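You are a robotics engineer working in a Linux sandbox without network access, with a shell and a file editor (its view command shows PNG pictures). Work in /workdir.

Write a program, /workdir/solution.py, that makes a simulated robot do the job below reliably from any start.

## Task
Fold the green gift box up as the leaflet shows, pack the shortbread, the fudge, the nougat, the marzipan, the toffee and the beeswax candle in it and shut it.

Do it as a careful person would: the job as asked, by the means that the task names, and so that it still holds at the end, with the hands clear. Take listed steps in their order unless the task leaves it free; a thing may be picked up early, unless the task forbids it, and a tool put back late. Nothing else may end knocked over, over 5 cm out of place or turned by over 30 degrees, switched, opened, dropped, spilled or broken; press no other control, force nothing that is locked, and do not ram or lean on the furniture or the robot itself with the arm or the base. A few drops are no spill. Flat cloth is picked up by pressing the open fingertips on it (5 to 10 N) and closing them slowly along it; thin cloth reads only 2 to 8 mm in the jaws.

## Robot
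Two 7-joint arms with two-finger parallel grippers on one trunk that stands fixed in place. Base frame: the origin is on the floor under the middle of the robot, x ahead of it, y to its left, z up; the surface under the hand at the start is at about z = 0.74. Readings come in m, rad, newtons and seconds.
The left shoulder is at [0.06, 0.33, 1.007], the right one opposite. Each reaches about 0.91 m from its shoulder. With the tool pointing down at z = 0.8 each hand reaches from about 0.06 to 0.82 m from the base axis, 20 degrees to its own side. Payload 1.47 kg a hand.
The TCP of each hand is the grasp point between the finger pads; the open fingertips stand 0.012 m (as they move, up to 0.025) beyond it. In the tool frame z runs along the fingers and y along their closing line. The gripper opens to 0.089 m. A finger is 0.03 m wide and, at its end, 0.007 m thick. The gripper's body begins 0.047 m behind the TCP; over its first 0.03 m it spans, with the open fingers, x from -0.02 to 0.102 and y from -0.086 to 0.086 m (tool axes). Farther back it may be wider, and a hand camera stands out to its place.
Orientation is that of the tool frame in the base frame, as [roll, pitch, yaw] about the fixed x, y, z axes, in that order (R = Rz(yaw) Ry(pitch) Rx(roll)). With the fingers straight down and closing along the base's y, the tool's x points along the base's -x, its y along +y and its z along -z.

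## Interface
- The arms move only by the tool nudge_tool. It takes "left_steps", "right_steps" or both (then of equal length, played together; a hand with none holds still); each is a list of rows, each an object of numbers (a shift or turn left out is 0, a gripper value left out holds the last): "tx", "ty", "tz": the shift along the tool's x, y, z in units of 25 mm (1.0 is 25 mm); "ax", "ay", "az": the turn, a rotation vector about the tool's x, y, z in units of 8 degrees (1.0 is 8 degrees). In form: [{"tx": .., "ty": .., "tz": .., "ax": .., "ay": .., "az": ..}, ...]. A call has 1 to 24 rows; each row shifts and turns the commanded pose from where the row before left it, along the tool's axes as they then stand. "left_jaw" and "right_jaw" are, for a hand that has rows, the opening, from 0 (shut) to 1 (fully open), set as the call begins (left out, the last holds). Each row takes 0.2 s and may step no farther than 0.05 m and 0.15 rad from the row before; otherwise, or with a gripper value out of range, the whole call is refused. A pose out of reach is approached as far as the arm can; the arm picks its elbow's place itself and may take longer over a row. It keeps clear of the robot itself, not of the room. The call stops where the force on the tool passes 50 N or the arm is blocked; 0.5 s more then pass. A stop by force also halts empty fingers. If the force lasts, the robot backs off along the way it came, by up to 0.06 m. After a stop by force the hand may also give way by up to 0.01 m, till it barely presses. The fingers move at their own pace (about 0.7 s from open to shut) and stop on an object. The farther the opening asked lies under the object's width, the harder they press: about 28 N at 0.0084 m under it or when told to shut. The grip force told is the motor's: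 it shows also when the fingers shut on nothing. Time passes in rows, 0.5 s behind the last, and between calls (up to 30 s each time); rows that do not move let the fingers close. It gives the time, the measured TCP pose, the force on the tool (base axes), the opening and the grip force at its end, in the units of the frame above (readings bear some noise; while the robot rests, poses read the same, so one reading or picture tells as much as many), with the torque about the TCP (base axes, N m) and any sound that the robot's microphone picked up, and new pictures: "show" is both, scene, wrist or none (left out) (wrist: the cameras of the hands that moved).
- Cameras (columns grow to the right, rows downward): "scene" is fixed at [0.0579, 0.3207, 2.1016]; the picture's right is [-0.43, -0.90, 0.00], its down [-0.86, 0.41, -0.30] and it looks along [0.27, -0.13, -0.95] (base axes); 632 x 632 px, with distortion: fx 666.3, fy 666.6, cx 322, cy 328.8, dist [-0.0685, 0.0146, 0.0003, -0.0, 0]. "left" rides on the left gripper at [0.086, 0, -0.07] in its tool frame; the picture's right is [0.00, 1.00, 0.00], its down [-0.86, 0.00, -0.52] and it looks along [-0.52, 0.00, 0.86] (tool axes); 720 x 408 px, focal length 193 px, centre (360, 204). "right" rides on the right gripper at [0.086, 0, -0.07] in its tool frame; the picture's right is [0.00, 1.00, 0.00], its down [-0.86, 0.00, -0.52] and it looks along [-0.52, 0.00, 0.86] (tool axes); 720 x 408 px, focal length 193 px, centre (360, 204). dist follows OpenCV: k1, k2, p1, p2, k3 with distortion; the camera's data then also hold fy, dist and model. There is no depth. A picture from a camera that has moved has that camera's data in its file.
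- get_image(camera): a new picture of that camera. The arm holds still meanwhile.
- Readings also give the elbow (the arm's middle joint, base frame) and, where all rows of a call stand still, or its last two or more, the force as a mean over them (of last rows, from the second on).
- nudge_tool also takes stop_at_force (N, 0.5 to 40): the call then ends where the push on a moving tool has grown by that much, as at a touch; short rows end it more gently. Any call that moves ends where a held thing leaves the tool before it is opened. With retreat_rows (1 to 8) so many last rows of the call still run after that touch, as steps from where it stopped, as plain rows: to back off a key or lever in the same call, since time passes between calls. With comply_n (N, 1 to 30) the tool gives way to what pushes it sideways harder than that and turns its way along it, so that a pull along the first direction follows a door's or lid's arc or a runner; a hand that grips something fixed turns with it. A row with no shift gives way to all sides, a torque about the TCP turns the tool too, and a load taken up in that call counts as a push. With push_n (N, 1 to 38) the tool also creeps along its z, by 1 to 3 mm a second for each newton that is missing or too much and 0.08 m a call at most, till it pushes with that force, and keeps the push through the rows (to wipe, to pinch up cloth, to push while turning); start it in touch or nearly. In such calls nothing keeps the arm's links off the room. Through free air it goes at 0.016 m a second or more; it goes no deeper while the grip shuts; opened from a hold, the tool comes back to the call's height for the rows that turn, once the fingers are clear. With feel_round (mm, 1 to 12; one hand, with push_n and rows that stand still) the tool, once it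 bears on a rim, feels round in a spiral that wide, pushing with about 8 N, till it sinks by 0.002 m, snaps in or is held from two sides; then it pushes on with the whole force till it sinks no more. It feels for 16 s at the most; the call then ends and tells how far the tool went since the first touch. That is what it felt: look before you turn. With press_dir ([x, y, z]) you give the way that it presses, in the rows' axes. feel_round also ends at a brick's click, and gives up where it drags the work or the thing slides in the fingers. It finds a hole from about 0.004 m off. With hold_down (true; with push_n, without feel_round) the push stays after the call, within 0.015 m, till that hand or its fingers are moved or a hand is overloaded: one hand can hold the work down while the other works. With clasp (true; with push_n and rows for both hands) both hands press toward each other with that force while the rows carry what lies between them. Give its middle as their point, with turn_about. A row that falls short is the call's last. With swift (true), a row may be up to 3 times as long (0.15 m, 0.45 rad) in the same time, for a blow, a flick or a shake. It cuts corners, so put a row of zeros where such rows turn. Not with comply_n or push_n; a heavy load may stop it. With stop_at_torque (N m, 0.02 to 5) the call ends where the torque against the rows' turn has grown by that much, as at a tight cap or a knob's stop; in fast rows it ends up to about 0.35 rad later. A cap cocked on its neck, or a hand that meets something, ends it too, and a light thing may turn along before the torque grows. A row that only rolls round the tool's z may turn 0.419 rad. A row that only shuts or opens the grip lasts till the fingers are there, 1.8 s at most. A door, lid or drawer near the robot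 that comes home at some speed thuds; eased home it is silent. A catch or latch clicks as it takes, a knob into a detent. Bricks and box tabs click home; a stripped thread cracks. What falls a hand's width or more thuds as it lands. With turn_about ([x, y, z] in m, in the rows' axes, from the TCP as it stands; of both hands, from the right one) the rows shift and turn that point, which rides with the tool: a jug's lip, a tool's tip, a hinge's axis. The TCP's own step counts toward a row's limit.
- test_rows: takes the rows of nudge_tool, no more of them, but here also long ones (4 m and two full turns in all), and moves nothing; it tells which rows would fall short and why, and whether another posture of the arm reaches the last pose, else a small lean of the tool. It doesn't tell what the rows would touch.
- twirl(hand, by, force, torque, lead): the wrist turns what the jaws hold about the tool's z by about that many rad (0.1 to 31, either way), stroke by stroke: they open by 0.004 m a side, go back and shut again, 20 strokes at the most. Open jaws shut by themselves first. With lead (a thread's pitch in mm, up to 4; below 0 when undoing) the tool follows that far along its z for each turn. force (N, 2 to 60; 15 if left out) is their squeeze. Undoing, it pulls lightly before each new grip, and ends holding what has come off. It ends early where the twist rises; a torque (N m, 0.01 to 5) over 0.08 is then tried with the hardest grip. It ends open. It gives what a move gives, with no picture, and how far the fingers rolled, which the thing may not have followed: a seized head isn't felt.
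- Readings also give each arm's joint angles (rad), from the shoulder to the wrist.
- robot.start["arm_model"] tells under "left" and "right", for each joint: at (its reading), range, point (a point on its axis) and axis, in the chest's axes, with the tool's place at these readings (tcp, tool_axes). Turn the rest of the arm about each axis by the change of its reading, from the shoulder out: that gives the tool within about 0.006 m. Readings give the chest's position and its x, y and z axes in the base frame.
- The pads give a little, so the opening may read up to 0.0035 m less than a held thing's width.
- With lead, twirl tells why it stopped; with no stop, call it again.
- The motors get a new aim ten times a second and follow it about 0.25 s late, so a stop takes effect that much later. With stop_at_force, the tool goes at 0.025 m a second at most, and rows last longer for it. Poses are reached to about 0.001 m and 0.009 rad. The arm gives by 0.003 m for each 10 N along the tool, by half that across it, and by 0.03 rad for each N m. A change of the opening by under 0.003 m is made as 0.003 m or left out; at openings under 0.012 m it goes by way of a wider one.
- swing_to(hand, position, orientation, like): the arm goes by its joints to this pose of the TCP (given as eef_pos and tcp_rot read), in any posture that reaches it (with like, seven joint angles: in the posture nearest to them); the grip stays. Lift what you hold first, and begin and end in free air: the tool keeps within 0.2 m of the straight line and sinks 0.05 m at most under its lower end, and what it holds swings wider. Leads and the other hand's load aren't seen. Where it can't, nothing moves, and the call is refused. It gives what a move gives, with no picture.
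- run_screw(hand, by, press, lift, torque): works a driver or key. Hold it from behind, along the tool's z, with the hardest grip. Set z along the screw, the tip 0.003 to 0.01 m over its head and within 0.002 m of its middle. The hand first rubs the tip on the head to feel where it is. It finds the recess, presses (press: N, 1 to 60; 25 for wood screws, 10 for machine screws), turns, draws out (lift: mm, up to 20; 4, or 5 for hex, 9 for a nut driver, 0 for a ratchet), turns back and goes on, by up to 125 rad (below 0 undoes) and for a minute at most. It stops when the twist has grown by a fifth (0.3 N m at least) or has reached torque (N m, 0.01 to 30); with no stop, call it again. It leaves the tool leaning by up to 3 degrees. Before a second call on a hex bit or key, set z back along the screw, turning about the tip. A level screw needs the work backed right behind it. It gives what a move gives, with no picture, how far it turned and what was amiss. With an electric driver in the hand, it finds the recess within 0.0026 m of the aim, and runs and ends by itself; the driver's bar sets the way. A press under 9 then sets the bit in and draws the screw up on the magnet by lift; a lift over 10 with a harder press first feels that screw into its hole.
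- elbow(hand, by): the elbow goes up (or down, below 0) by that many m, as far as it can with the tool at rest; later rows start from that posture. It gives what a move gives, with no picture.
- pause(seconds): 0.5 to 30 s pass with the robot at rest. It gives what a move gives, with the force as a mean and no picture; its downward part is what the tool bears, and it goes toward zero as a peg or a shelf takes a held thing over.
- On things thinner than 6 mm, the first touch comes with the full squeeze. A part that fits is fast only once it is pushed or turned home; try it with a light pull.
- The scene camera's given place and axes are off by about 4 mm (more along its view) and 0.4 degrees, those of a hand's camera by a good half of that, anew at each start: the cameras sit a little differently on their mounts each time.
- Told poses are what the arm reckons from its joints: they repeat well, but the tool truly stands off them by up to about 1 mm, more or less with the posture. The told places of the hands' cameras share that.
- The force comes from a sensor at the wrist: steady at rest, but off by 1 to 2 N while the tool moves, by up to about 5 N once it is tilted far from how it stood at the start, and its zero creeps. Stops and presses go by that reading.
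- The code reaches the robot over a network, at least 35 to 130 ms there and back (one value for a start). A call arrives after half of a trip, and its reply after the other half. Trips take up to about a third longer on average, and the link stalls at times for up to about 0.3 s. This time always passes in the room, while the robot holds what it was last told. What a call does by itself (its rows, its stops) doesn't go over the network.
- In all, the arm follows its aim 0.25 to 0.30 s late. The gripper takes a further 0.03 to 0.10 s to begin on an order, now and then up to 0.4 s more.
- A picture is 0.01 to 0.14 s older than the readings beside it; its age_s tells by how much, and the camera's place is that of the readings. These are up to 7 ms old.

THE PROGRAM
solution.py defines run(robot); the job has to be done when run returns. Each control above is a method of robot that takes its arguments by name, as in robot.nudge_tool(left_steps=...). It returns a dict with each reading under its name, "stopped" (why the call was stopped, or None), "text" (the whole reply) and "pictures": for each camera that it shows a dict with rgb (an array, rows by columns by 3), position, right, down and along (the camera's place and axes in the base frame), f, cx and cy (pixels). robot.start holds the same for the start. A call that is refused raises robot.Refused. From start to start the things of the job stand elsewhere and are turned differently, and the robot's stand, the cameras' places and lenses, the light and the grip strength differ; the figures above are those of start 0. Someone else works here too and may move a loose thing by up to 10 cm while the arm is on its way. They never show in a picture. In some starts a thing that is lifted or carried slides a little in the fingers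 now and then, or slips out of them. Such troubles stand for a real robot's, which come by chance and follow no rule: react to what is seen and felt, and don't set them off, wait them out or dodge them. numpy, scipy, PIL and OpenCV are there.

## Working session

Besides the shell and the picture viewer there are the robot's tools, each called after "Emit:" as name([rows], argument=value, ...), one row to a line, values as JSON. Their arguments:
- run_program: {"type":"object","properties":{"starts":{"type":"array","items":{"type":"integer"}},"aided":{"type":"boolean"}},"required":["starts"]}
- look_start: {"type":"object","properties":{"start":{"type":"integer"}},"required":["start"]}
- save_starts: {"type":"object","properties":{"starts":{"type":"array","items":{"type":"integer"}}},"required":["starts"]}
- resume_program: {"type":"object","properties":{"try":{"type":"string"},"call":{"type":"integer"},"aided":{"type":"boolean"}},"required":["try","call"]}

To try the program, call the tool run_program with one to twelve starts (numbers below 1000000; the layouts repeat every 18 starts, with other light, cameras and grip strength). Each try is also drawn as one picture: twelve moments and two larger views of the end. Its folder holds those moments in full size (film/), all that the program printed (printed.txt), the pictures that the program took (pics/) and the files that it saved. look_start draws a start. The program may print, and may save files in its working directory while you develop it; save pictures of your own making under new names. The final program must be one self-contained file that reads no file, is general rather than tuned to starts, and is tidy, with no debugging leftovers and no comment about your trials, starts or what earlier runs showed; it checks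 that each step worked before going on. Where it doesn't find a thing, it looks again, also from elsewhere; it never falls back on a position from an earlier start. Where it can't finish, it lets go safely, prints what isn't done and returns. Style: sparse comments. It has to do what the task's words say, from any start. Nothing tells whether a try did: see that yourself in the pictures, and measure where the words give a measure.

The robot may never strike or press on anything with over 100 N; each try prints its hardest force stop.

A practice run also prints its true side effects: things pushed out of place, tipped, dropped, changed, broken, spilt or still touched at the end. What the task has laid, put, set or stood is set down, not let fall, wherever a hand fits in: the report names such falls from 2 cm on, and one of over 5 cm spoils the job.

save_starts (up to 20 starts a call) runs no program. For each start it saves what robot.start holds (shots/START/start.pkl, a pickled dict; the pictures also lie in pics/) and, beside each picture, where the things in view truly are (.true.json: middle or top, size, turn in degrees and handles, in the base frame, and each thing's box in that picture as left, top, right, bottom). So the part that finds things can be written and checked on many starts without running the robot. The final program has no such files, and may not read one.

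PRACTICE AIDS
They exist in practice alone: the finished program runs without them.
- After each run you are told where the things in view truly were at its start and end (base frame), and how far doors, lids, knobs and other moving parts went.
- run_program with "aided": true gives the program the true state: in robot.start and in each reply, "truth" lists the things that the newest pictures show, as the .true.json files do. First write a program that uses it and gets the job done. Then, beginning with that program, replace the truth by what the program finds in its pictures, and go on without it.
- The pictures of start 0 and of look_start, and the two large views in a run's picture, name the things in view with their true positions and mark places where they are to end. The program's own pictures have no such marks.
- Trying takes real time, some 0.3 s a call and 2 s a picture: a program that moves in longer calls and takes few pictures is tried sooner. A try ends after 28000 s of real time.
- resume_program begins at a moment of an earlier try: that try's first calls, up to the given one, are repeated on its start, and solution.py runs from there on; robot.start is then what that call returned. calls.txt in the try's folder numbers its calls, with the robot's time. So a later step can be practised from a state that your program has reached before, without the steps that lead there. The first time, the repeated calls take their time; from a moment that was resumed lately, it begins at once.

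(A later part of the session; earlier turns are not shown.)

```bash
cd /workdir && for d in runs/081_*; do echo $d $(wc -c < $d/printed.txt); done; cat fin.sh; sh fin.sh; python /tmp/unused.py; wc solution.py; sed -n 1,420p solution.py
```

```text
runs/081_start224 0
runs/081_start225 0
runs/081_start226 0
runs/081_start227 0
runs/081_start228 0
runs/081_start229 0
runs/081_start230 0
runs/081_start232 0
runs/081_start234 0
runs/081_start236 0
runs/081_start250 0
runs/081_start254 0
cd /workdir; cat src/a_kin.py src/b_eyes.py src/c_rig.py src/d_bench.py src/e_job.py | grep -v '# DEV' > solution.py; python -m py_compile solution.py; wc solution.py
 1631 11627 86951 solution.py
unused def run
[(219, 142), (505, 144), (924, 149), (1040, 148), (1056, 144), (1086, 141), (1171, 144), (1257, 144), (1426, 143), (1430, 143), (1436, 148), (1513, 148), (1558, 145), (1559, 146), (1569, 143)]
['            times = sum(old.hand == way.hand and np.trace(old.keys[0][1].T @ way.keys[0][1]) > 2.98 for old in self.spoilt)']
 1631 11627 86951 solution.py
from collections import namedtuple
from contextlib import suppress
from itertools import product

import cv2
import numpy as np
from scipy.spatial.transform import Rotation as Rot

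L, R = 'left', 'right'
OTHER = {L: R, R: L}
D = np.radians
WMAX = 0.0888
GIVE = np.array([0.62, 0.84, 1.3, 1.25, 1.5, 2.3, 0.8]) * 1e-3


def V(*a):
    return np.array(a, float)


def unit(v):
    return v / np.linalg.norm(v)


def rotvec(v):
    return cv2.Rodrigues(np.asarray(v, float))[0]


def logrot(M):
    return Rot.from_matrix(M).as_rotvec()


def rot(axis, deg):
    return rotvec(unit(np.asarray(axis, float)) * D(deg))


def az(deg):
    return V(np.cos(D(deg)), np.sin(D(deg)), 0)


UP = V(0, 0, 1)


def ori(cam, lean=0, to=0):
    """Fingers down, the camera towards azimuth cam, the wrist leaning towards azimuth to."""
    return rot(az(to + 90), lean) @ rot(UP, cam - 180) @ np.diag([-1., 1, -1])


def split(M):
    """An orientation as the lean's rotation vector and the camera's azimuth."""
    axis = np.cross(UP, -M[:, 2])
    lean = axis / (np.linalg.norm(axis) + 1e-12) * np.arccos(np.clip(-M[2, 2], -1, 1))
    x = rotvec(-lean) @ M[:, 0]
    return lean, np.degrees(np.arctan2(x[1], x[0]))


def tip_ext(w):
    return 0.055 * np.cos(np.arcsin((w / 2 - 0.009) / 0.055)) - 0.0299


TIP = V(0, 0, tip_ext(0))


def segment_gaps(a, b):
    """Gaps between two sets of capsules (start, end, radius)."""
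    p, d1, q, d2 = a[0][:, None], (a[1] - a[0])[:, None], b[0][None], (b[1] - b[0])[None]
    r = p - q
    A, E, B = (d1 * d1).sum(-1) + 1e-12, (d2 * d2).sum(-1) + 1e-12, (d1 * d2).sum(-1)
    C, F = (d1 * r).sum(-1), (d2 * r).sum(-1)
    s = np.clip((B * F - C * E) / (A * E - B * B + 1e-15), 0, 1)
    t = np.clip((B * s + F) / E, 0, 1)
    s = np.clip((B * t - C) / A, 0, 1)
    return np.linalg.norm(r + s[..., None] * d1 - t[..., None] * d2, axis=-1) - a[2][:, None] - b[2][None]


class Arm:
    def __init__(self, start, hand):
        m = start['arm_model'][hand]
        C, o = np.array(start['chest axes']).T, np.array(start['chest position'])
        self.side = 1 if hand == R else -1
        self.q0, self.lim = np.array(m['at']), np.array(m['range'])
        self.pt = np.array(m['point']) @ C.T + o
        self.ax = np.array([unit(C @ a) for a in m['axis']])
        self.K = np.array([np.cross(np.eye(3), a) for a in self.ax])
        self.KK = self.K @ self.K
        self.p0 = C @ np.array(m['tcp']) + o
        self.R0 = Rot.from_matrix(C @ np.array(m['tool_axes']).T).as_matrix()

    def fk(self, q):
        d = (q - self.q0)[:, None, None]
        turn = np.eye(3) + np.sin(d) * self.K + (1 - np.cos(d)) * self.KK
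        M, t, P, A = np.eye(3), np.zeros(3), np.empty((7, 3)), np.empty((7, 3))
        for i in range(7):
            P[i], A[i] = M @ self.pt[i] + t, M @ self.ax[i]
            M = M @ turn[i]
            t = P[i] - M @ self.pt[i]
        return M @ self.p0 + t, M @ self.R0, P, A

    def ik(self, pose, q, swivel=None, rounds=30):
        q = np.array(q, float)
        for _ in range(rounds):
            p, M, P, A = self.fk(q)
            e = np.concatenate([pose[0] - p, 0.3 * cv2.Rodrigues(pose[1] @ M.T)[0][:, 0]])
            J = np.vstack([np.cross(A, p - P).T, 0.3 * A.T])
            if swivel is not None:
                J, e = np.vstack([J, 0.3 * np.eye(7)[2]]), np.append(e, 0.3 * (swivel - q[2]))
            if e @ e < 1e-8:
                return q
            d = J.T @ np.linalg.solve(J @ J.T + 1e-4 * np.eye(len(e)), e)
            q += d * min(1, 0.4 / np.abs(d).max())
        return None

    def slack(self, q):
        """Least angle left to a joint limit or to the stretched elbow."""
        return min((q - self.lim[:, 0]).min(), (self.lim[:, 1] - q).min(), q[3] - 0.62)

    def solve(self, pose, q=None):
        """Joint angles for a pose: with the elbow up, or else as reached from q."""
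        d = pose[0] - 0.2 * pose[1][:, 2] - self.pt[1]
        if q is None:
            bearing = np.arctan2(d[1], d[0])
            q = self.ik(pose, [self.side * bearing, 0.3, 0, 1.8, 0, 1.0, self.side * (bearing - D(split(pose[1])[1]))], 0)
        else:
            q = self.ik(pose, q + self.side * np.eye(7)[6] * D(split(self.fk(q)[1])[1] - split(pose[1])[1]))
        if q is not None:
            q[6] = (q[6] + np.pi) % (2 * np.pi) - np.pi
        return q

    def give(self, q, force, torque):
        p, M, P, A = self.fk(q)
        J, z = np.vstack([np.cross(A, p - P).T, A.T]), M[:, 2]
        d = J @ (GIVE * (J.T @ np.r_[force, torque]))
        return d[:3] + 0.00017 * force + 0.00011 * z * (z @ force), d[3:] + 0.029 * torque

    def capsules(self, q, w):
        p, M, P, A = self.fk(q)
        sh, el, wr, fl, z = P[1], P[3], P[5], P[6], M[:, 2]
        up, fore, s2, s4, s6 = (self.side * A[i] for i in (2, 4, 1, 3, 5))
        C = [(sh - 0.25 * UP, sh, 0.06), (sh, sh + 0.075 * s2, 0.057),
             (sh + 0.07 * s2, sh + 0.07 * s2 + 0.13 * up, 0.055), (sh + 0.14 * up, el, 0.06),
             (el - 0.07 * s4, el + 0.01 * s4, 0.055), (el - 0.07 * s4, wr - 0.24 * fore - 0.05 * s4, 0.052),
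             (wr - 0.3 * fore, wr - 0.15 * fore, 0.048), (wr - 0.15 * fore, wr - 0.08 * fore - 0.05 * s6, 0.04),
             (wr - 0.08 * fore - 0.05 * s6, wr - 0.055 * s6, 0.037), (wr - 0.055 * s6, wr + 0.005 * s6, 0.045),
             (wr, fl - 0.097 * z, 0.046), (fl - 0.105 * z, fl - 0.01 * z, 0.043)]
        e = tip_ext(w)
        T = [((0.035, 0, -0.125), (0.09, 0, -0.075), 0.011), ((0.09, 0, -0.072), (0.09, 0, -0.072), 0.021),
             ((-0.033, 0, -0.115), (-0.033, 0, -0.09), 0.024)]
        for s in (-1, 1):
            knuckle = (0, s * (0.042 + 0.37 * w), -0.047 - 0.1 * w)
            T += [((0, s * 0.018, -0.125), (0, s * 0.028, -0.077), 0.034), ((0, s * 0.035, -0.075), knuckle, 0.013),
                  (knuckle, (0, s * (w / 2 + 0.008), e - 0.045), 0.013)]
            T += [((x, s * (w / 2 + 0.005), e - 0.045), (x, s * (w / 2 + 0.003), e - 0.006), 0.006) for x in (-0.009, 0.009)]
        a, b, r = (np.array(x) for x in zip(*C))
        ta, tb, tr = (np.array(x) for x in zip(*T))
        return np.vstack([a, p + ta @ M.T]), np.vstack([b, p + tb @ M.T]), np.r_[r, tr]

    def cramp(self, pose, q):
        """The gap between the hand and the arm's own shoulder."""
        if np.linalg.norm((pose[0] - self.pt[1])[:2]) > 0.3:
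            return 1
        body = self.capsules(q, WMAX)
        return segment_gaps([x[:2] for x in body], [x[11:] for x in body]).min()


TABLE = 0.74
STAND = 0.27
CARD = 0.003
HALF_U, HALF_V = 0.0965, 0.0768
LOCKED = {'front wall': 89.5, 'wall top': 88, 'inner wall': 91.5, 'front ear': 89.5, 'side': 89.5}
THINGS = {'shortbread': (0.058, 0.036, 0.02), 'fudge': (0.056, 0.03, 0.02), 'nougat': (0.058, 0.026, 0.02),
          'marzipan': (0.052, 0.028, 0.019), 'toffee': (0.043, 0.043, 0.019), 'beeswax candle': (0.038, 0.038, 0.021)}
# The least brightness, then rows of saturation, lowest hue and highest hue.
COLOURS = {'shortbread': (0.3, (0, -90, 270), (0.07, -90, 270), (0.12, 25, 90), (0.4, 36, 52)),
           'fudge': (0.15, (0.15, 5, 24), (1, 0, 9)),
           'nougat': (0.15, (0.15, 175, 230), (0.9, 175, 230)),
           'marzipan': (0.15, (0.12, -35, 18), (0.3, -28, 11), (0.45, -22, 3), (0.7, -12, 2)),
           'toffee': (0.05, (0.25, 18, 27.5), (0.7, 15, 26), (1, 8, 25)),
           'beeswax candle': (0.15, (0.4, 42, 70), (0.75, 35, 60), (1, 26, 52))}


def radial(out, deg):
    return az(out) * np.cos(D(deg)) + UP * np.sin(D(deg))


class Thing(namedtuple('Thing', 'score middle yaw size')):
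    """A sighting: how sure it is (up to 1), the middle of the foot, the yaw, and the size as the thing lies."""

    @property
    def round(self):
        return self.size[0] == self.size[1]

    def beside(self, P):
        """How far points lie outside the footprint."""
        q = np.abs((P - self.middle) @ rot(UP, self.yaw))[..., :2]
        return np.linalg.norm(q, axis=-1) - self.size[0] / 2 if self.round else (q - V(*self.size[:2]) / 2).max(-1)

    def outline(self):
        half = V(*self.size) / 2
        ring = np.clip([az(a) * (half[0] if self.round else 0.04) for a in range(0, 360, 10)], -half, half)
        return self.middle + ring @ rot(UP, self.yaw).T + self.size[2] * UP

    def near(self, other, gap):
        turn = 0 if self.round else (self.yaw - other.yaw + 90) % 180 - 90
        return self.size == other.size and np.linalg.norm(self.middle - other.middle) < gap and abs(turn) < 12


def blank():
    """The flat blank's panels in the box's frame: name -> (parent, outline); the first edge is the crease."""
    band = lambda u, v0, v1, u1=None: [(-u, v0), (u, v0), (u1 or u, v1), (-(u1 or u), v1)]
    panels = {'base': (None, band(HALF_U, HALF_V, -HALF_V)),
              'front wall': ('base', band(HALF_U, -HALF_V, -0.1247)),
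              'wall top': ('front wall', band(0.0935, -0.1247, -0.1316)),
              'inner wall': ('wall top', band(0.0935, -0.1316, -0.1785, 0.092)),
              'back wall': (None, band(HALF_U, HALF_V, 0.125)),
              'lid': ('back wall', band(0.0925, 0.125, 0.269)),
              'tuck': ('lid', band(0.088, 0.269, 0.31, 0.076))}
    for s, end in ((-1, 'near'), (1, 'far')):
        for name, parent, outline in (
                ('side', 'base', [(HALF_U, -0.0733), (HALF_U, 0.0733), (0.1455, 0.0733), (0.1455, -0.0733)]),
                ('front ear', end + ' side', [(0.0985, -0.0733), (0.1435, -0.0733), (0.1435, -0.1135), (0.1335, -0.1335), (0.0985, -0.1335)]),
                ('back ear', end + ' side', [(0.0985, 0.0733), (0.1435, 0.0733), (0.1435, 0.11), (0.1335, 0.13), (0.0985, 0.13)]),
                ('wing', 'lid', [(0.0925, 0.131), (0.0925, 0.262), (0.1325, 0.248), (0.1325, 0.176), (0.1205, 0.156), (0.1055, 0.139)])):
            panels[f'{end} {name}'] = parent, [(s * u, v) for u, v in outline]
    return panels


class Box:
    """The box as hinged panels. Its state is x, y, yaw and the angle of each crease (degrees)."""

    def __init__(self):
        panels = blank()
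        self.names = list(panels)
        self.parent = [self.names.index(p) if p else -1 for p, _ in panels.values()]
        self.faces = np.tile(V([0, 0, 1, -CARD], [0, 0, -1, 0]), (len(panels), 4, 1))
        self.crease, rim = [], []
        for k, (_, outline) in enumerate(panels.values()):
            C = np.c_[outline, np.full(len(outline), CARD / 2)]
            for e, (a, b) in enumerate(zip(C, np.roll(C, -1, 0))):
                out = unit(np.cross(b - a, UP))
                out *= np.sign(out @ (a - C.mean(0)))
                self.faces[k, e] = *out, -out @ a
                if e == 0:
                    self.crease.append((a, np.cross(UP, out)))
                n = round(np.linalg.norm(b - a) / 0.007)
                rim += [(k, e, a + (b - a) * (i + 0.5) / n + z * UP, out) for i in range(n) for z in (-CARD / 2, CARD / 2)]
        self.panel, side, self.rim, self.out = (np.array(x) for x in zip(*rim))
        joined = (self.faces @ np.c_[self.rim + 0.001 * self.out, np.ones(len(side))].T < 1e-9).all(1).any(0)
        votes = np.zeros(self.faces.shape[:2])
        np.add.at(votes, (self.panel, side), joined - 0.5)
        self.green = votes >= 0
        self.state, self.locked = np.zeros(3 + len(panels)), False

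    def slot(self, name):
        return 3 + self.names.index(name)

    def __getitem__(self, name):
        return self.state[self.slot(name)]

    def __setitem__(self, name, angle):
        self.state[self.slot(name)] = angle

    def hangs_on(self, name):
        """For each point of the outline, whether it moves with that crease."""
        moves = []
        for own, parent in zip(self.names, self.parent):
            moves.append(own == name or (parent >= 0 and moves[parent]))
        return np.array(moves)[self.panel[1::2]]

    def spread(self, state, angle):
        """How far a state may be off: by angle for the creases that have been folded and that the lock does not hold."""
        held = tuple(LOCKED) if self.locked and state[self.slot('front wall')] > 80 else ()
        return np.r_[0.02, 0.02, 5, [angle * (self[name] != 0 and not name.endswith(held)) for name in self.names]]

    def frames(self, state):
        F = {-1: (rot(UP, state[2]), V(state[0], state[1], TABLE))}
        for k, (point, axis) in enumerate(self.crease):
            (M, t), turn = F[self.parent[k]], rotvec(axis * D(state[3 + k]))
            F[k] = M @ turn, t + M @ (point - turn @ point)
        return tuple(np.array(x)[1:] for x in zip(*F.values()))

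    def place(self, frames, panel, P):
        return np.einsum('nij,nj->ni', frames[0][panel], P) + frames[1][panel]

    def outline(self):
        return self.place(self.frames(self.state), self.panel[1::2], self.rim[1::2])

    def cast(self, frames, view, pixel):
        """Whether these pixels show green card, and the depth at which they meet the box."""
        M, t = frames
        normals = self.faces[..., :3] @ M.transpose(0, 2, 1)
        above = np.einsum('kej,kj->ke', normals, view.position - t) + self.faces[..., 3]
        slope = np.float32(normals) @ np.float32(view.rays(pixel).T) + 1e-12
        far = np.float32(-above[..., None]) / slope
        entry = np.where(slope < 0, far, 0)
        depth = entry.max(1)
        depth[(depth <= 0) | (depth > np.where(slope > 0, far, 9).min(1))] = 9
        k, i = depth.argmin(0), np.arange(len(pixel))
        return self.green[k, entry[k, :, i].argmax(1)] & (depth[k, i] < 9), depth[k, i]

    def edges(self, state, view):
        """The rim points that should show as an edge from green to brown: panel, place, pixel, normal, depth."""
        frames = self.frames(state)
        pixel, depth = view.project(self.place(frames, self.panel, self.rim))
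        along = view.project(self.place(frames, self.panel, self.rim + 0.001 * np.cross(self.out, UP)))[0] - pixel
        normal = along[:, ::-1] * (1, -1) / (np.linalg.norm(along, axis=1)[:, None] + 1e-9)
        i = np.flatnonzero(view.sees(pixel, depth))
        (a, near), (b, far) = (self.cast(frames, view, pixel[i] + s * normal[i]) for s in (-0.1, 0.1))
        normal[i[b]] *= -1
        i = i[(a != b) & (np.abs(np.minimum(near, far) - depth[i]) < 0.003)]
        i = i[self.cast(frames, view, pixel[i] - 2.2 * normal[i])[0] & ~self.cast(frames, view, pixel[i] + 2 * normal[i])[0]]
        return self.panel[i], self.rim[i], pixel[i], normal[i], depth[i]


class View:
    """A hand camera's picture. Its tint is above 0 on green card and below 0 on wood and cut edges."""

    def __init__(self, hand, picture, mount, gain):
        self.hand, self.picture, self.f = hand, picture, picture['f']
        self.middle = V(picture['cx'], picture['cy']) - 0.5
        self.rgb = cv2.GaussianBlur(np.float32(picture['rgb'] * gain), (0, 0), 0.6)
        red, green = self.rgb[..., 0], self.rgb[..., 1]
        self.tint = (green - red) / (green + red + 20)
        hue, self.saturation, self.value = cv2.split(cv2.cvtColor(self.rgb / 255, cv2.COLOR_RGB2HSV))
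        self.hue = (hue + 90) % 360 - 90
        brown = (np.abs(hue - 30) < 12) & (np.abs(self.saturation - 0.54) < 0.2) & (self.value > 0.15)
        self.cast = np.median(np.append(hue[brown & (self.value > 0.35)], 30)) - 30
        self.wood = brown & (np.abs(hue - self.cast - 32.5) < 6)
        self.ground = self.wood | ((np.abs(hue - self.cast - 125) < 40) & (self.tint > 0.06))
        self.set_mount(mount)

    def likeness(self, name):
        """1 where a thing's colour shows, -1 on the table and the card, about 0 on all else."""
        dark, (s, low, high) = COLOURS[name][0], np.array(COLOURS[name][1:]).T
        hue = self.hue - self.cast * (self.hue > 15)
        own = (hue > np.interp(self.saturation, s, low, 360, 360)) & (hue < np.interp(self.saturation, s, high)) & (self.value > dark)
        glare = (self.value > 0.45) * np.minimum(0.6, 3 * cv2.blur(np.float32(own), (31, 31)))
        return np.float32(np.select([own, self.ground, self.saturation * self.value > 0.2], [1, -1, -0.6], glare))

    def clear(self, P):
        """Whether the table or the card shows through these points."""
        return self.at(cv2.erode(np.float32(self.ground), np.ones((3, 3))), P) > 0.5

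    def set_mount(self, mount):
        axes = Rot.from_matrix(np.array([self.picture[k] for k in ('right', 'down', 'along')]).T).as_matrix()
        self.position, self.axes = self.picture['position'] + axes @ mount[:3], axes @ rotvec(mount[3:])

    def project(self, P):
        d = (P - self.position) @ self.axes
        return self.middle + self.f * d[..., :2] / np.maximum(d[..., 2:], 0.005), d[..., 2]

    def rays(self, pixel):
        return np.c_[(pixel - self.middle) / self.f, np.ones(len(pixel))] @ self.axes.T

    def sees(self, pixel, depth):
        return (depth > 0.02) & (pixel > 3).all(-1) & (pixel < np.array(self.tint.shape[::-1]) - 4).all(-1)

    def sample(self, image, pixel):
        pixel = np.float32(np.clip(pixel, -9, 9999))
        return cv2.remap(image, pixel[..., 0], pixel[..., 1], cv2.INTER_LINEAR)

    def at(self, image, P):
        pixel, depth = self.project(P)
        return self.sample(image, np.where(depth[..., None] > 0.02, pixel, -9))

    def find_edges(self, pixel, normal, reach):
        """How far along each normal the nearest edge from green to brown lies, and whether the place is in plain view."""
        if not len(pixel):
            return np.zeros(0), np.zeros(0, bool)
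        s = np.arange(-reach - 3, reach + 4)
        T = self.sample(self.tint, pixel[:, None] + s[:, None] * normal[:, None])
        a, b = T[:, 2:-3] - 0.04, T[:, 3:-2] - 0.04
        edge = (a > 0) & (b <= 0) & (T[:, :-5] > 0.11) & (np.minimum(np.minimum(T[:, 3:-2], T[:, 4:-1]), T[:, 5:]) < -0.045)
        where = np.where(edge, s[2:-3] + a / np.maximum(a - b, 1e-6), 99)
        plain = T[:, [reach, reach + 6]]
        return where[np.arange(len(T)), np.abs(where).argmin(1)], ((plain > 0.1) | (plain < -0.06)).all(1)


class Eyes:
    def __init__(self, start):
        self.box, self.mount, self.gain = Box(), {}, {}
        for h in (L, R):
            # The gripper's white housing fills the bottom middle of its camera's picture.
            rgb = start['pictures'][h]['rgb']
            rows, columns = rgb.shape[:2]
            white = np.median(rgb[-rows // 11:, columns // 3:-columns // 3], (0, 1)) + 1
            self.mount[h], self.gain[h] = np.zeros(6), np.clip(white[1] / white * (1.01, 1, 0.98), 0.88, 1.12)

    def views(self, reply):
        return [View(h, p, self.mount[h], self.gain[h]) for h, p in reply['pictures'].items() if h in self.mount]

    def agreement(self, state, views):
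        """For each panel, how many edge points are seen where the state has them, and how many are missed."""
        count = np.zeros((2, len(self.box.names)))
        for view in views:
            panel, _, pixel, normal, depth = self.box.edges(state, view)
            off, plain = view.find_edges(pixel, normal, 8)
            near = np.exp(-(off / (1.3 + 0.0012 * view.f / depth)) ** 4)
            count += [np.bincount(panel, w, count.shape[1]) for w in (near, plain * (1 - near))]
        return count

    def score(self, state, views):
        return self.agreement(state, views).sum(1) @ (1, -1)

    def fits(self, state, views, odds=2):
        seen, missed = self.agreement(state, views).sum(1)
        return seen > odds * max(20, missed)

    def track(self, state, views, folded):
        """Fit a state to the views; the folded creases may stand at any angle that card can rest at."""
        state = self.fit(state, views, 4)
        for name in folded:
            trials = np.tile(state, (52, 1))
            trials[1:, self.box.slot(name)] = np.linspace(-45 if 'ear' in name else 0.1, 107, 51)
            best = max(trials, key=lambda s: self.score(s, views) - min(0.4 * np.abs(s - state).sum(), 8))
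            if (best != state).any():
                state = self.fit(best, views, 3)
        return state

    def fit(self, start, views, play=0, calibrate=False):
        """The state near start that best fits the edges seen; with calibrate, the camera mounts are fitted too."""
        box, n = self.box, len(start)
```

```bash
cd /workdir && sed -n 420,860p solution.py
```

```text
        box, n = self.box, len(start)
        x = np.r_[start, self.mount[L], self.mount[R]]
        prior = np.r_[start, np.zeros(12)]
        sigma = np.r_[box.spread(start, play), np.tile([0.002] * 3 + [0.004] * 3, 2) * calibrate]
        free = np.flatnonzero(sigma)

        def mounted(x):
            for view in views * calibrate:
                view.set_mount(x[n:n + 6] if view.hand == L else x[n + 6:])
            return box.frames(x)

        def across(x):
            frames = mounted(x)
            return np.concatenate([(v.project(box.place(frames, e[0], e[1]))[0] * e[3]).sum(1) for v, e in zip(views, edges)])

        for reach in (0.012, 0.009, 0.006, 0.004, 0.003, 0.002, 0.002):
            edges = [box.edges(x, view) for view in views]
            off = np.concatenate([v.find_edges(e[2], e[3], 20)[0] for v, e in zip(views, edges)])
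            zoom = np.concatenate([v.f / e[4] for v, e in zip(views, edges)])
            weight = np.maximum(0, 1 - (off / (1.5 + reach * zoom)) ** 2) / (0.8 + 0.001 * zoom)
            now = across(x)
            J = np.array([across(x + 0.01 * sigma[i] * np.eye(len(x))[i]) - now for i in free]).T * 100 * weight[:, None]
            pull = (prior - x)[free] / sigma[free]
            x[free] += sigma[free] * np.linalg.solve(J.T @ J + np.eye(len(free)), J.T @ (weight * off) + pull)
            mounted(x)
        self.mount = {L: x[n:n + 6], R: x[n + 6:]}
        return x[:n]

    def search(self, views, span, turn):
        """The place, within span and turn of the present one, where the box covers the most green and the least wood."""
        box, proofs = self.box, []
        for view in views:
            tint = view.tint[::15, ::15].T
            proof = np.float32(tint > 0.1) - (tint < -0.05)
            proofs.append((view, 15 * np.argwhere(proof), proof[proof != 0]))

        def cover(state):
            frames = box.frames(state)
            return sum(proof @ box.cast(frames, view, pixel)[0] for view, pixel, proof in proofs)

        state, step = box.state, V(0.035, 0.035, 11)
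        ticks = [range(-n, n + 1) for n in np.int32(np.round((span, span, turn) / step))]
        for _ in range(8):
            state = max((np.r_[state[:3] + step * k, state[3:]] for k in product(*ticks)), key=cover)
            step, ticks = 0.65 * step, [(0, -1, 1)] * 3
        return state

    def back_line(self, views, things):
        """Points on the line where the free table ends behind the box."""
        x0, y0 = self.box.state[:2]
        xs, ys = x0 + np.arange(0, 0.4, 0.004), y0 + np.arange(-0.56, 0.26, 0.004)
        P = np.stack(np.meshgrid(xs, ys, TABLE), -1)[:, :, 0]
        free = np.uint8(np.any([v.at(np.float32(v.wood), P) > 0.5 for v in views], 0))
        corners = np.int32((self.box.outline()[:, :2] - (xs[0], ys[0])) / 0.004)
        cv2.fillConvexPoly(free, cv2.convexHull(corners), 1)
        for thing in things.values():
            free[np.linalg.norm(P - thing.middle, axis=-1) < 0.042] = 1
        free[:, :10] = 1
        free = cv2.morphologyEx(cv2.morphologyEx(free, cv2.MORPH_CLOSE, np.ones((7, 3))), cv2.MORPH_OPEN, np.ones((17, 1)))
        labels = cv2.connectedComponents(free, connectivity=4)[1]
        ends = np.where(labels == labels[0, 0], xs, 0).max(1)
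        return np.c_[ends, ys][::3]

    def find(self, name, views, near, span, likely):
        """The best sighting of a thing within span of a place. It may lie flat or on its side; in doubt, with the likely size."""
        proofs, found = [(view, view.likeness(name)) for view in views], []
        for size in (likely, (likely[0], likely[2], likely[1])):
            thing = self.match(size, proofs, near, span, 0.001 if span < 0.06 else 0.003)
            found.append(thing if span < 0.06 else self.match(size, proofs, thing.middle, 0.008, 0.001))
        return found[1] if found[1].score > max(0.7, found[0].score + 0.04) else found[0]

    def match(self, size, proofs, near, span, cell):
        """What has a thing's colour both at its foot and at its top is its footprint; a disc on its rim is widest further in."""
        n, m = round(0.042 / cell), round((span + 0.042) / cell)
        ticks = np.arange(-m, m + 1) * cell
        P = near + np.stack(np.meshgrid(ticks, ticks, 0), -1)[:, :, 0]
        foot, top = (P + part * size[2] * UP for part in ((0.22, 0.78) if size[0] == size[2] else (0, 1)))
        proof = sum(np.minimum(view.at(image, foot), view.at(image, top)) for view, image in proofs)
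        seen = sum(view.sees(*view.project(top)) for view, _ in proofs)
        lettering = cv2.getStructuringElement(cv2.MORPH_ELLIPSE, (round(0.009 / cell),) * 2)
        proof, found = cv2.morphologyEx(np.float32(proof / np.maximum(seen, 1)), cv2.MORPH_CLOSE, lettering), []
        for yaw in np.arange(0, 180, 2000 * cell) if size[0] > size[1] else [0]:
            out = Thing(0, P[n, n], yaw, size).beside(P[:2 * n + 1, :2 * n + 1])
            inner = np.clip(0.5 - out / cell, 0, 1)
            ring = np.clip(0.5 - (out - 0.006) / cell, 0, 1) - inner
            _, score, _, (j, i) = cv2.minMaxLoc(cv2.matchTemplate(proof, np.float32(inner / inner.sum() - ring / ring.sum()) / 2, cv2.TM_CCORR))
            found.append(Thing(score, P[i + n, j + n], yaw, size))
        return max(found, key=lambda thing: thing.score)


class Failed(Exception):
    """The job cannot be finished."""


class Stopped(Failed):
    """A step was broken off and may be tried again."""


def lowest(M, w=0):
    """The fingertip corner (tool frame) that lies lowest with the tool turned by M."""
    return V(-0.015 * np.clip(M[2, 0] * 20, -1, 1), -(w / 2 + 0.007) * np.clip(M[2, 1] * 20, -1, 1), tip_ext(w))


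def raised(pose, dz):
    return pose[0] + dz * UP, pose[1]


def landing(pose):
    """The end of a way down, in ever shorter steps."""
    return [raised(pose, dz) for dz in (0.016, 0.005, 0)]


def beside_gripper(pose, w, P):
    """How far points lie outside the gripper and its camera."""
    q = (P - pose[0]) @ pose[1]
    behind = tip_ext(w) - q[:, 2]
    thick = np.interp(behind, (0.03, 0.045, 0.075, 0.1), (0.015, 0.02, 0.02, 0.036))
    wide = w / 2 + np.interp(behind, (0.005, 0.007, 0.03, 0.045, 0.07), (0.007, 0.014, 0.014, 0.021, 0.055 - 0.13 * w))
    camera = np.linalg.norm(q - (0.09, 0, -0.072), axis=1) - 0.023
    return np.minimum(camera, np.max([np.abs(q[:, 0]) - thick, np.abs(q[:, 1]) - wide, -behind], 0))


class Hands:
    """Moves both arms through poses (position, rotation matrix) and finds free ways for them."""

    def __init__(self, robot):
        self.robot, self.last, self.rise = robot, robot.start, {L: 0, R: 0}
        self.arm = {h: Arm(robot.start, h) for h in (L, R)}
        self.cmd = {h: self.pose(h) for h in (L, R)}
        self.jaw = {h: self.width(h) for h in (L, R)}
        self.zero = {h: np.zeros(6) for h in (L, R)}
        self.fence = self.slopes = self.obstacles = self.yielding = self.carrying = None

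    def pose(self, h):
        return self.last[h + '_eef_pos'] + self.rise[h] * UP, Rot.from_euler('xyz', self.last[h + '_tcp_rot']).as_matrix()

    def joints(self, h):
        return np.array(self.last[h + '_joint angles'])

    def width(self, h):
        return self.last[h + '_gripper_width']

    def wrench(self, h):
        return np.r_[self.last[h + '_ft_force'], self.last[h + '_torque']] - self.zero[h]

    def tare(self, h):
        self.zero[h] = self.zero[h] + self.wrench(h)

    def call(self, control, **args):
        self.last = getattr(self.robot, control)(**args)
        return self.last

    def wait(self, seconds):
        self.call('pause', seconds=seconds)

    def sync(self, h):
        """Work the commanded pose out from the measured one and the load."""
        p, M = self.pose(h)
        w = self.wrench(h)
        d, r = self.arm[h].give(self.joints(h), w[:3], w[3:])
        self.cmd[h] = p - d, rotvec(-r) @ M

    def loaded(self, h, pose, force, point):
        """The command that holds the tool at pose while force acts on that point of it."""
        q = self.arm[h].ik(pose, self.joints(h))
        d, r = self.arm[h].give(self.joints(h) if q is None else q, force, np.cross(pose[1] @ point, force))
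        return pose[0] - d, rotvec(-r) @ pose[1]

    def move(self, paths, step=0.04, jaw=None, jolts=1, **mode):
        """Lead the hands through lists of poses. Tells whether a touch that was felt for, or a lost load, ended the move."""
        seq, jaw = {h: [self.cmd[h]] for h in paths}, jaw or {}
        for i in range(max(map(len, paths.values()))):
            legs = {h: (seq[h][-1], P[min(i, len(P) - 1)]) for h, P in paths.items()}
            turns = {h: logrot(a[1].T @ b[1]) for h, (a, b) in legs.items()}
            n = int(np.ceil(max(max(np.linalg.norm(b[0] - a[0]) / step, np.linalg.norm(turns[h]) / 0.148, 1e-3)
                                for h, (a, b) in legs.items()) - 1e-6))
            for h, (a, b) in legs.items():
                seq[h] += [(a[0] + (b[0] - a[0]) * k / n, a[1] @ rotvec(turns[h] * k / n)) for k in range(1, n + 1)]
        for h, S in seq.items():
            Q, state, total = self.follow(h, S, self.joints(h))[0], self.state(), len(S) - 1
            if Q and self.gap(h, Q, jaw.get(h, self.jaw[h]), state) < min(0, self.gap(h, Q[:1], self.jaw[h], state) - 0.002):
                raise Stopped('the arms would meet')
        for first in range(0, total, 24):
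            end, args = min(total, first + 24), dict(mode)
            for h, S in seq.items():
                rows = [np.r_[a[1].T @ (b[0] - a[0]) / 0.025, logrot(a[1].T @ b[1]) / D(8)]
                        for a, b in zip(S[first:end], S[first + 1:end + 1])]
                args[h + '_steps'] = [dict(zip(('tx', 'ty', 'tz', 'ax', 'ay', 'az'), map(float, r))) for r in rows]
                if h in jaw:
                    self.jaw[h] = jaw[h]
                    args[h + '_jaw'] = float(np.clip(jaw[h] / WMAX, 0, 1))
                self.cmd[h] = S[end]
            stopped, meant = self.call('nudge_tool', **args)['stopped'], dict(self.cmd)
            stopped = stopped or 'out of reach' * ('out of reach' in self.last['text'])
            for h in (L, R):
                if stopped or ('push_n' in mode and h in seq):
                    self.sync(h)
            # Card that lay between the fingers counts as a held thing, and a jolt may trip the hand that holds the box down.
            jolted = jolts > 0 and any(f'{OTHER[h]} hand): the force on the tool passed' in stopped for h in seq)
            if jolted or ('left the tool' in stopped and not self.carrying):
                here = np.argmin([sum(np.linalg.norm(S[k][0] - self.cmd[h][0]) for h, S in seq.items()) for k in range(first, end)])
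                for h in meant.keys() - seq.keys():
                    self.move({h: [meant[h]]}, 0.005, jolts=0)
                return self.move({h: S[first + here + 1:] for h, S in seq.items()}, min(1.1 * step, 0.049), jaw, jolts - jolted, **mode)
            if 'left the tool' in stopped or (stopped and 'stop_at_force' in mode):
                return True
            if stopped:
                raise Stopped(stopped)
        return False

    def grip(self, h, w):
        self.move({h: [self.cmd[h]] * 3}, jaw={h: w})

    def shifted(self, h, d):
        return self.cmd[h][0] + d, self.cmd[h][1]

    def swing(self, h, pose):
        try:
            self.call('swing_to', hand=h, position=(pose[0] - self.rise[h] * UP).tolist(), like=self.arm[h].solve(pose).tolist(),
                      orientation=Rot.from_matrix(pose[1]).as_euler('xyz').tolist())
        except self.robot.Refused:
            return False
        self.cmd[h] = self.pose(h) if self.last['stopped'] else pose
        return not self.last['stopped']

    def straighten(self, h):
        """Bring an elbow that has drifted back up, if there is room for that."""
        q, goal, w = self.joints(h), self.arm[h].solve(self.cmd[h]), self.jaw[h]
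        if not -0.3 < q[2] < 1 and goal is not None and self.arm[h].slack(goal) > 0.1:
            Q = np.linspace(q, goal, 9)
            body = self.body(h, Q, w)
            if self.room(body, fingers=True) > 1 and self.gap(h, Q, w, self.state()) > 0.02 and body[1][:, 2].min() > TABLE + 0.07:
                self.swing(h, self.cmd[h])

    def state(self):
        return {h: (self.joints(h), self.cmd[h], self.jaw[h]) for h in (L, R)}

    def follow(self, h, poses, q):
        """The joint angles along a list of poses, and how safely the arm gets through them (1: well)."""
        arm, Q = self.arm[h], []
        for pose in poses:
            q = arm.ik(pose, q)
            if q is None:
                return None, -9
            Q.append(q)
        return Q, min(min(arm.slack(q) / 0.12, (abs(q[5]) - 0.05) / 0.2, (arm.cramp(pose, q) - 0.004) / 0.02) for pose, q in zip(poses, Q))

    def body(self, h, Q, w):
        return tuple(np.concatenate(x) for x in zip(*(self.arm[h].capsules(q, w) for q in Q)))

    def gap(self, h, Q, w, state):
        q, _, wide = state[OTHER[h]]
        return segment_gaps(self.body(h, Q, w), self.body(OTHER[h], [q], wide)).min()

    def room(self, body, fingers=False, folding=False):
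        """How clear (1: well) an arm stays of the leaning stands behind the fence, and of the work that it isn't folding."""
        P, r = np.vstack([body[0], body[1], (body[0] + body[1]) / 2]), np.tile(body[2], 3)
        high, slope = P[:, 2] - TABLE, np.interp(P[:, 1] - r, self.fence[:, 1], self.slopes)
        before = (self.back(P[:, 1]) + slope * np.minimum(high, STAND) - P[:, 0]) / np.hypot(1, slope)
        before = np.where(high > STAND, np.hypot(np.maximum(before, 0), high - STAND), before)
        low = ((body[2] > 0.02) | fingers) & (np.minimum(body[0], body[1])[:, 2] - body[2] < self.obstacles[0][:, 2].max() + 0.03)
        work = (segment_gaps([x[low] for x in body], self.obstacles) + folding * self.yielding).min(initial=1)
        return min((before - r).min() + 0.002, work) / 0.008

    def back(self, y):
        return np.interp(y, self.fence[:, 1], self.fence[:, 0])

    def glance(self, h, poses, w, **how):
        """A quick rating of some poses by themselves, and the room that the arm takes up in them."""
        q = self.arm[h].solve(poses[0], self.joints(h))
        Q, score = (None, -9) if q is None else self.follow(h, poses, q)
        if score <= 0:
            return score, None
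        body = self.body(h, Q, w)
        return min(score, self.room(body, **how), 1), body

    def rate(self, h, poses, w, state, beat=0, **how):
        """How safe a path is (1: well clear of everything), and the state after it."""
        Q, score = self.follow(h, poses, state[h][0])
        if score <= beat:
            return score, None
        score = min(score, 1, self.gap(h, Q, w, state) / 0.022, self.room(self.body(h, Q, w), **how))
        return score, {**state, h: (Q[-1], poses[-1], w)}

    def legs(self, start, goal, floor):
        """The straight ways between two poses, turning either way round, with the fingertips above floor and a load level."""
        (la, ca), (lb, cb) = split(start[1]), split(goal[1])
        a, b = (np.maximum(p + M @ TIP, V(-9, -9, TABLE + floor)) for p, M in (start, goal))
        short = (cb - ca + 180) % 360 - 180
        for turn in (short, short - np.copysign(360, short)):
            n = int(np.ceil(max(np.linalg.norm(b - a) / 0.04, np.hypot(D(turn), np.linalg.norm(lb - la)) / 0.142, 1)))
            spin, poses = turn if self.carrying else 0, []
            for t in np.linspace(0, 1, n + 1):
                M = rotvec(rot(UP, t * spin) @ ((1 - t) * la + t * rot(UP, -spin) @ lb)) @ ori(ca + t * turn)
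                poses.append((a + t * (b - a) - M @ TIP, M))
            yield poses

    def park(self, h):
        return V(0.36, 0.53 if h == L else -0.25, 0.95), ori(70 if h == L else -40)

    def route(self, h, goal, w, state):
        """The best free way to a pose: its score, its poses and the state after it."""
        start = state[h][1]
        mid = (start[0] + goal[0]) / 2
        away = V(-0.04, 0.08 if h == L else -0.08, 0.03)
        vias = [(mid + d, M) for d in (away, 2 * away, V(0.06, away[1], 0.06)) for M in (goal[1], start[1])]
        best, clear = (0, None, None), max(0.085, self.obstacles[0][:, 2].max() - TABLE + 0.025)
        for via, floor in product([None] + vias + [self.park(h)], (0.072, clear) if self.carrying else (clear, 0.075)):
            if via is None:
                ways = self.legs(start, goal, floor)
            else:
                ways = (a + b for a in self.legs(start, via, floor) for b in self.legs(via, goal, floor))
            for way in ways:
                ahead = way if way[0][0][2] > start[0][2] + 0.035 else way[1:]
                score, after = self.rate(h, ahead + [goal], w, state, best[0], fingers=floor < clear)
                if score > best[0] + 0.05:
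                    best = score, way + [goal], after
                if best[0] >= 0.7:
                    return best
        return best

    def plan(self, goals, lifting=None, stay=None):
        """Free ways for a list of (hand, pose, jaw), in either order. Unless it is to stay, a hand may first make way."""
        other = OTHER[goals[0][0]]
        orders = [goals, goals[::-1]][:len(goals)] + [[(other, self.park(other), self.jaw[other])] + goals] * (other != stay)
        best, now = (0, None, None), self.state()
        if lifting:
            pose = raised(self.pose(lifting), 0.06)
            now[lifting] = self.arm[lifting].ik(pose, now[lifting][0]), pose, 0
        for order in orders:
            state, total, moves = now, 1, []
            for h, goal, w in order:
                score, way, state = self.route(h, goal, w, state)
                total = min(total, score)
                moves.append((h, way, w))
                if total <= best[0]:
                    break
            if total > best[0] + 0.05:
                best = total, moves, state
            if best[0] >= 0.7:
                break
        return best

    def travel(self, moves):
        """Go along planned ways. Returns False if a carried thing was lost."""
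        for h, way, w in moves:
            if self.move({h: way + way[-1:]}, step=0.045, jaw={h: w}):
                return False
            (p, M), goal = self.pose(h), way[-1]
            if np.linalg.norm(p - goal[0]) > 0.002 or np.linalg.norm(logrot(M @ goal[1].T)) > 0.015:
                self.cmd[h] = p, M
                self.move({h: [goal] * 2})
            self.tare(h)
        return True


Way = namedtuple('Way', 'hand jaw keys detail cost')
# To slide the box: where a wall is pinched, the azimuth along that wall, and the x, y and yaw that suit both arms best.
MOORINGS = {'front wall': (V(0, -0.0735, 0.028), 0, V(0.47, 0.02, 8)), 'near side': (V(-HALF_U, 0, 0.028), 270, V(0.47, 0.14, 8))}
SPRUNG = {'front wall': 52, 'wall top': 47, 'inner wall': 70}


class Bench:
    """Keeps track of the box and the things, and brings the hands to their work."""

    def __init__(self, robot):
        self.robot, self.g, self.eyes = robot, Hands(robot), Eyes(robot.start)
        self.box, self.things, self.held, self.last_seen = self.eyes.box, {}, None, None
        self.doing, self.creases = 'finding the box', ['near side']
        self.moored, self.fallen = {}, None
        self.chosen, self.spoilt = None, []

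    @property
    def centre(self):
        return V(*self.box.state[:2], TABLE)

    @property
    def axes(self):
        return rot(UP, self.box.state[2])

    def P(self, p, M, point=TIP):
        """The TCP pose that puts a point of the tool at p; p and M are in the box's frame."""
        M = self.axes @ M
        return self.centre + self.axes @ np.asarray(p, float) - M @ point, M

    def local(self, p):
        return (p - self.centre) @ self.axes

    def at(self, h, point=TIP):
        p, M = self.g.pose(h)
        return self.local(p + M @ point)

    def force(self, h):
        return self.g.wrench(h)[:3] @ self.axes

    def pictures(self, hands=(L, R)):
        return [view for h in hands for view in self.eyes.views(self.robot.get_image(camera=h))]

    def take_stock(self):
        """Tell the planner what stands on the table."""
        rim, things = self.box.outline(), [t.middle for t in self.things.values()]
        high = np.r_[0, np.flatnonzero(rim[:, 2] > TABLE + 0.01)[::2]]
        points = np.vstack([rim[high]] + things)
        self.g.obstacles = points, points, np.repeat((0.002, 0.028), (len(high), len(things)))
        self.g.yielding = np.r_[self.box.hangs_on(self.creases[0])[high], np.zeros(len(things))]
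        for h in (L, R):
            self.g.straighten(h)

    def weigh(self, ways):
        """Make the ways dearer that have been broken off more than once."""
        for way in ways:
            times = sum(old.hand == way.hand and np.trace(old.keys[0][1].T @ way.keys[0][1]) > 2.98 for old in self.spoilt)
            yield way._replace(cost=way.cost + 0.25 * max(0, times - 1))

    def go(self, ways, stay=None):
        """Choose the best of some ways to do a thing and take the hand to its first pose."""
        g, best = self.g, (-9, None, None, 0)
        self.take_stock()
        hopes = [(g.glance(way.hand, way.keys, way.jaw)[0], way) for way in self.weigh(ways)]
        for hope, way in sorted(((s - way.cost, way) for s, way in hopes if s > 0.1), key=lambda x: -x[0])[:25]:
            if hope < best[0] + 0.1:
                break
            score, moves, state = g.plan([(way.hand, way.keys[0], way.jaw)], stay=stay)
            if score > 0:
                score = min(score, g.rate(way.hand, way.keys, way.jaw, state)[0])
            if score > 0.1 and score - way.cost > best[0]:
                best = score - way.cost, way, moves, score
        if best[1] is None:
            raise Stopped('there is no free way for a hand')
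        self.chosen = best[1]
        return self.chosen if g.travel(best[2]) else None

    def look_down(self, h, place, height, turn=0):
        """Take a hand to where its camera overlooks a place."""
        cams = [(90 if h == L else 270) + turn + t for t in (0, 30, -30, 60, -60)]
        shifts = [V(x, y, 0) for x in (0, 0.06, -0.06, -0.12) for y in (0, 0.08, -0.08)]
        self.go([Way(h, WMAX, [(V(*place[:2], TABLE + height) + 0.04 * az(cam) + d, ori(cam))], None, 0.04 * i + 3 * np.linalg.norm(d))
                 for i, cam in enumerate(cams) for d in shifts])

    def survey(self):
        """Find the blank, learn how the hand cameras sit, and map the table around it."""
```

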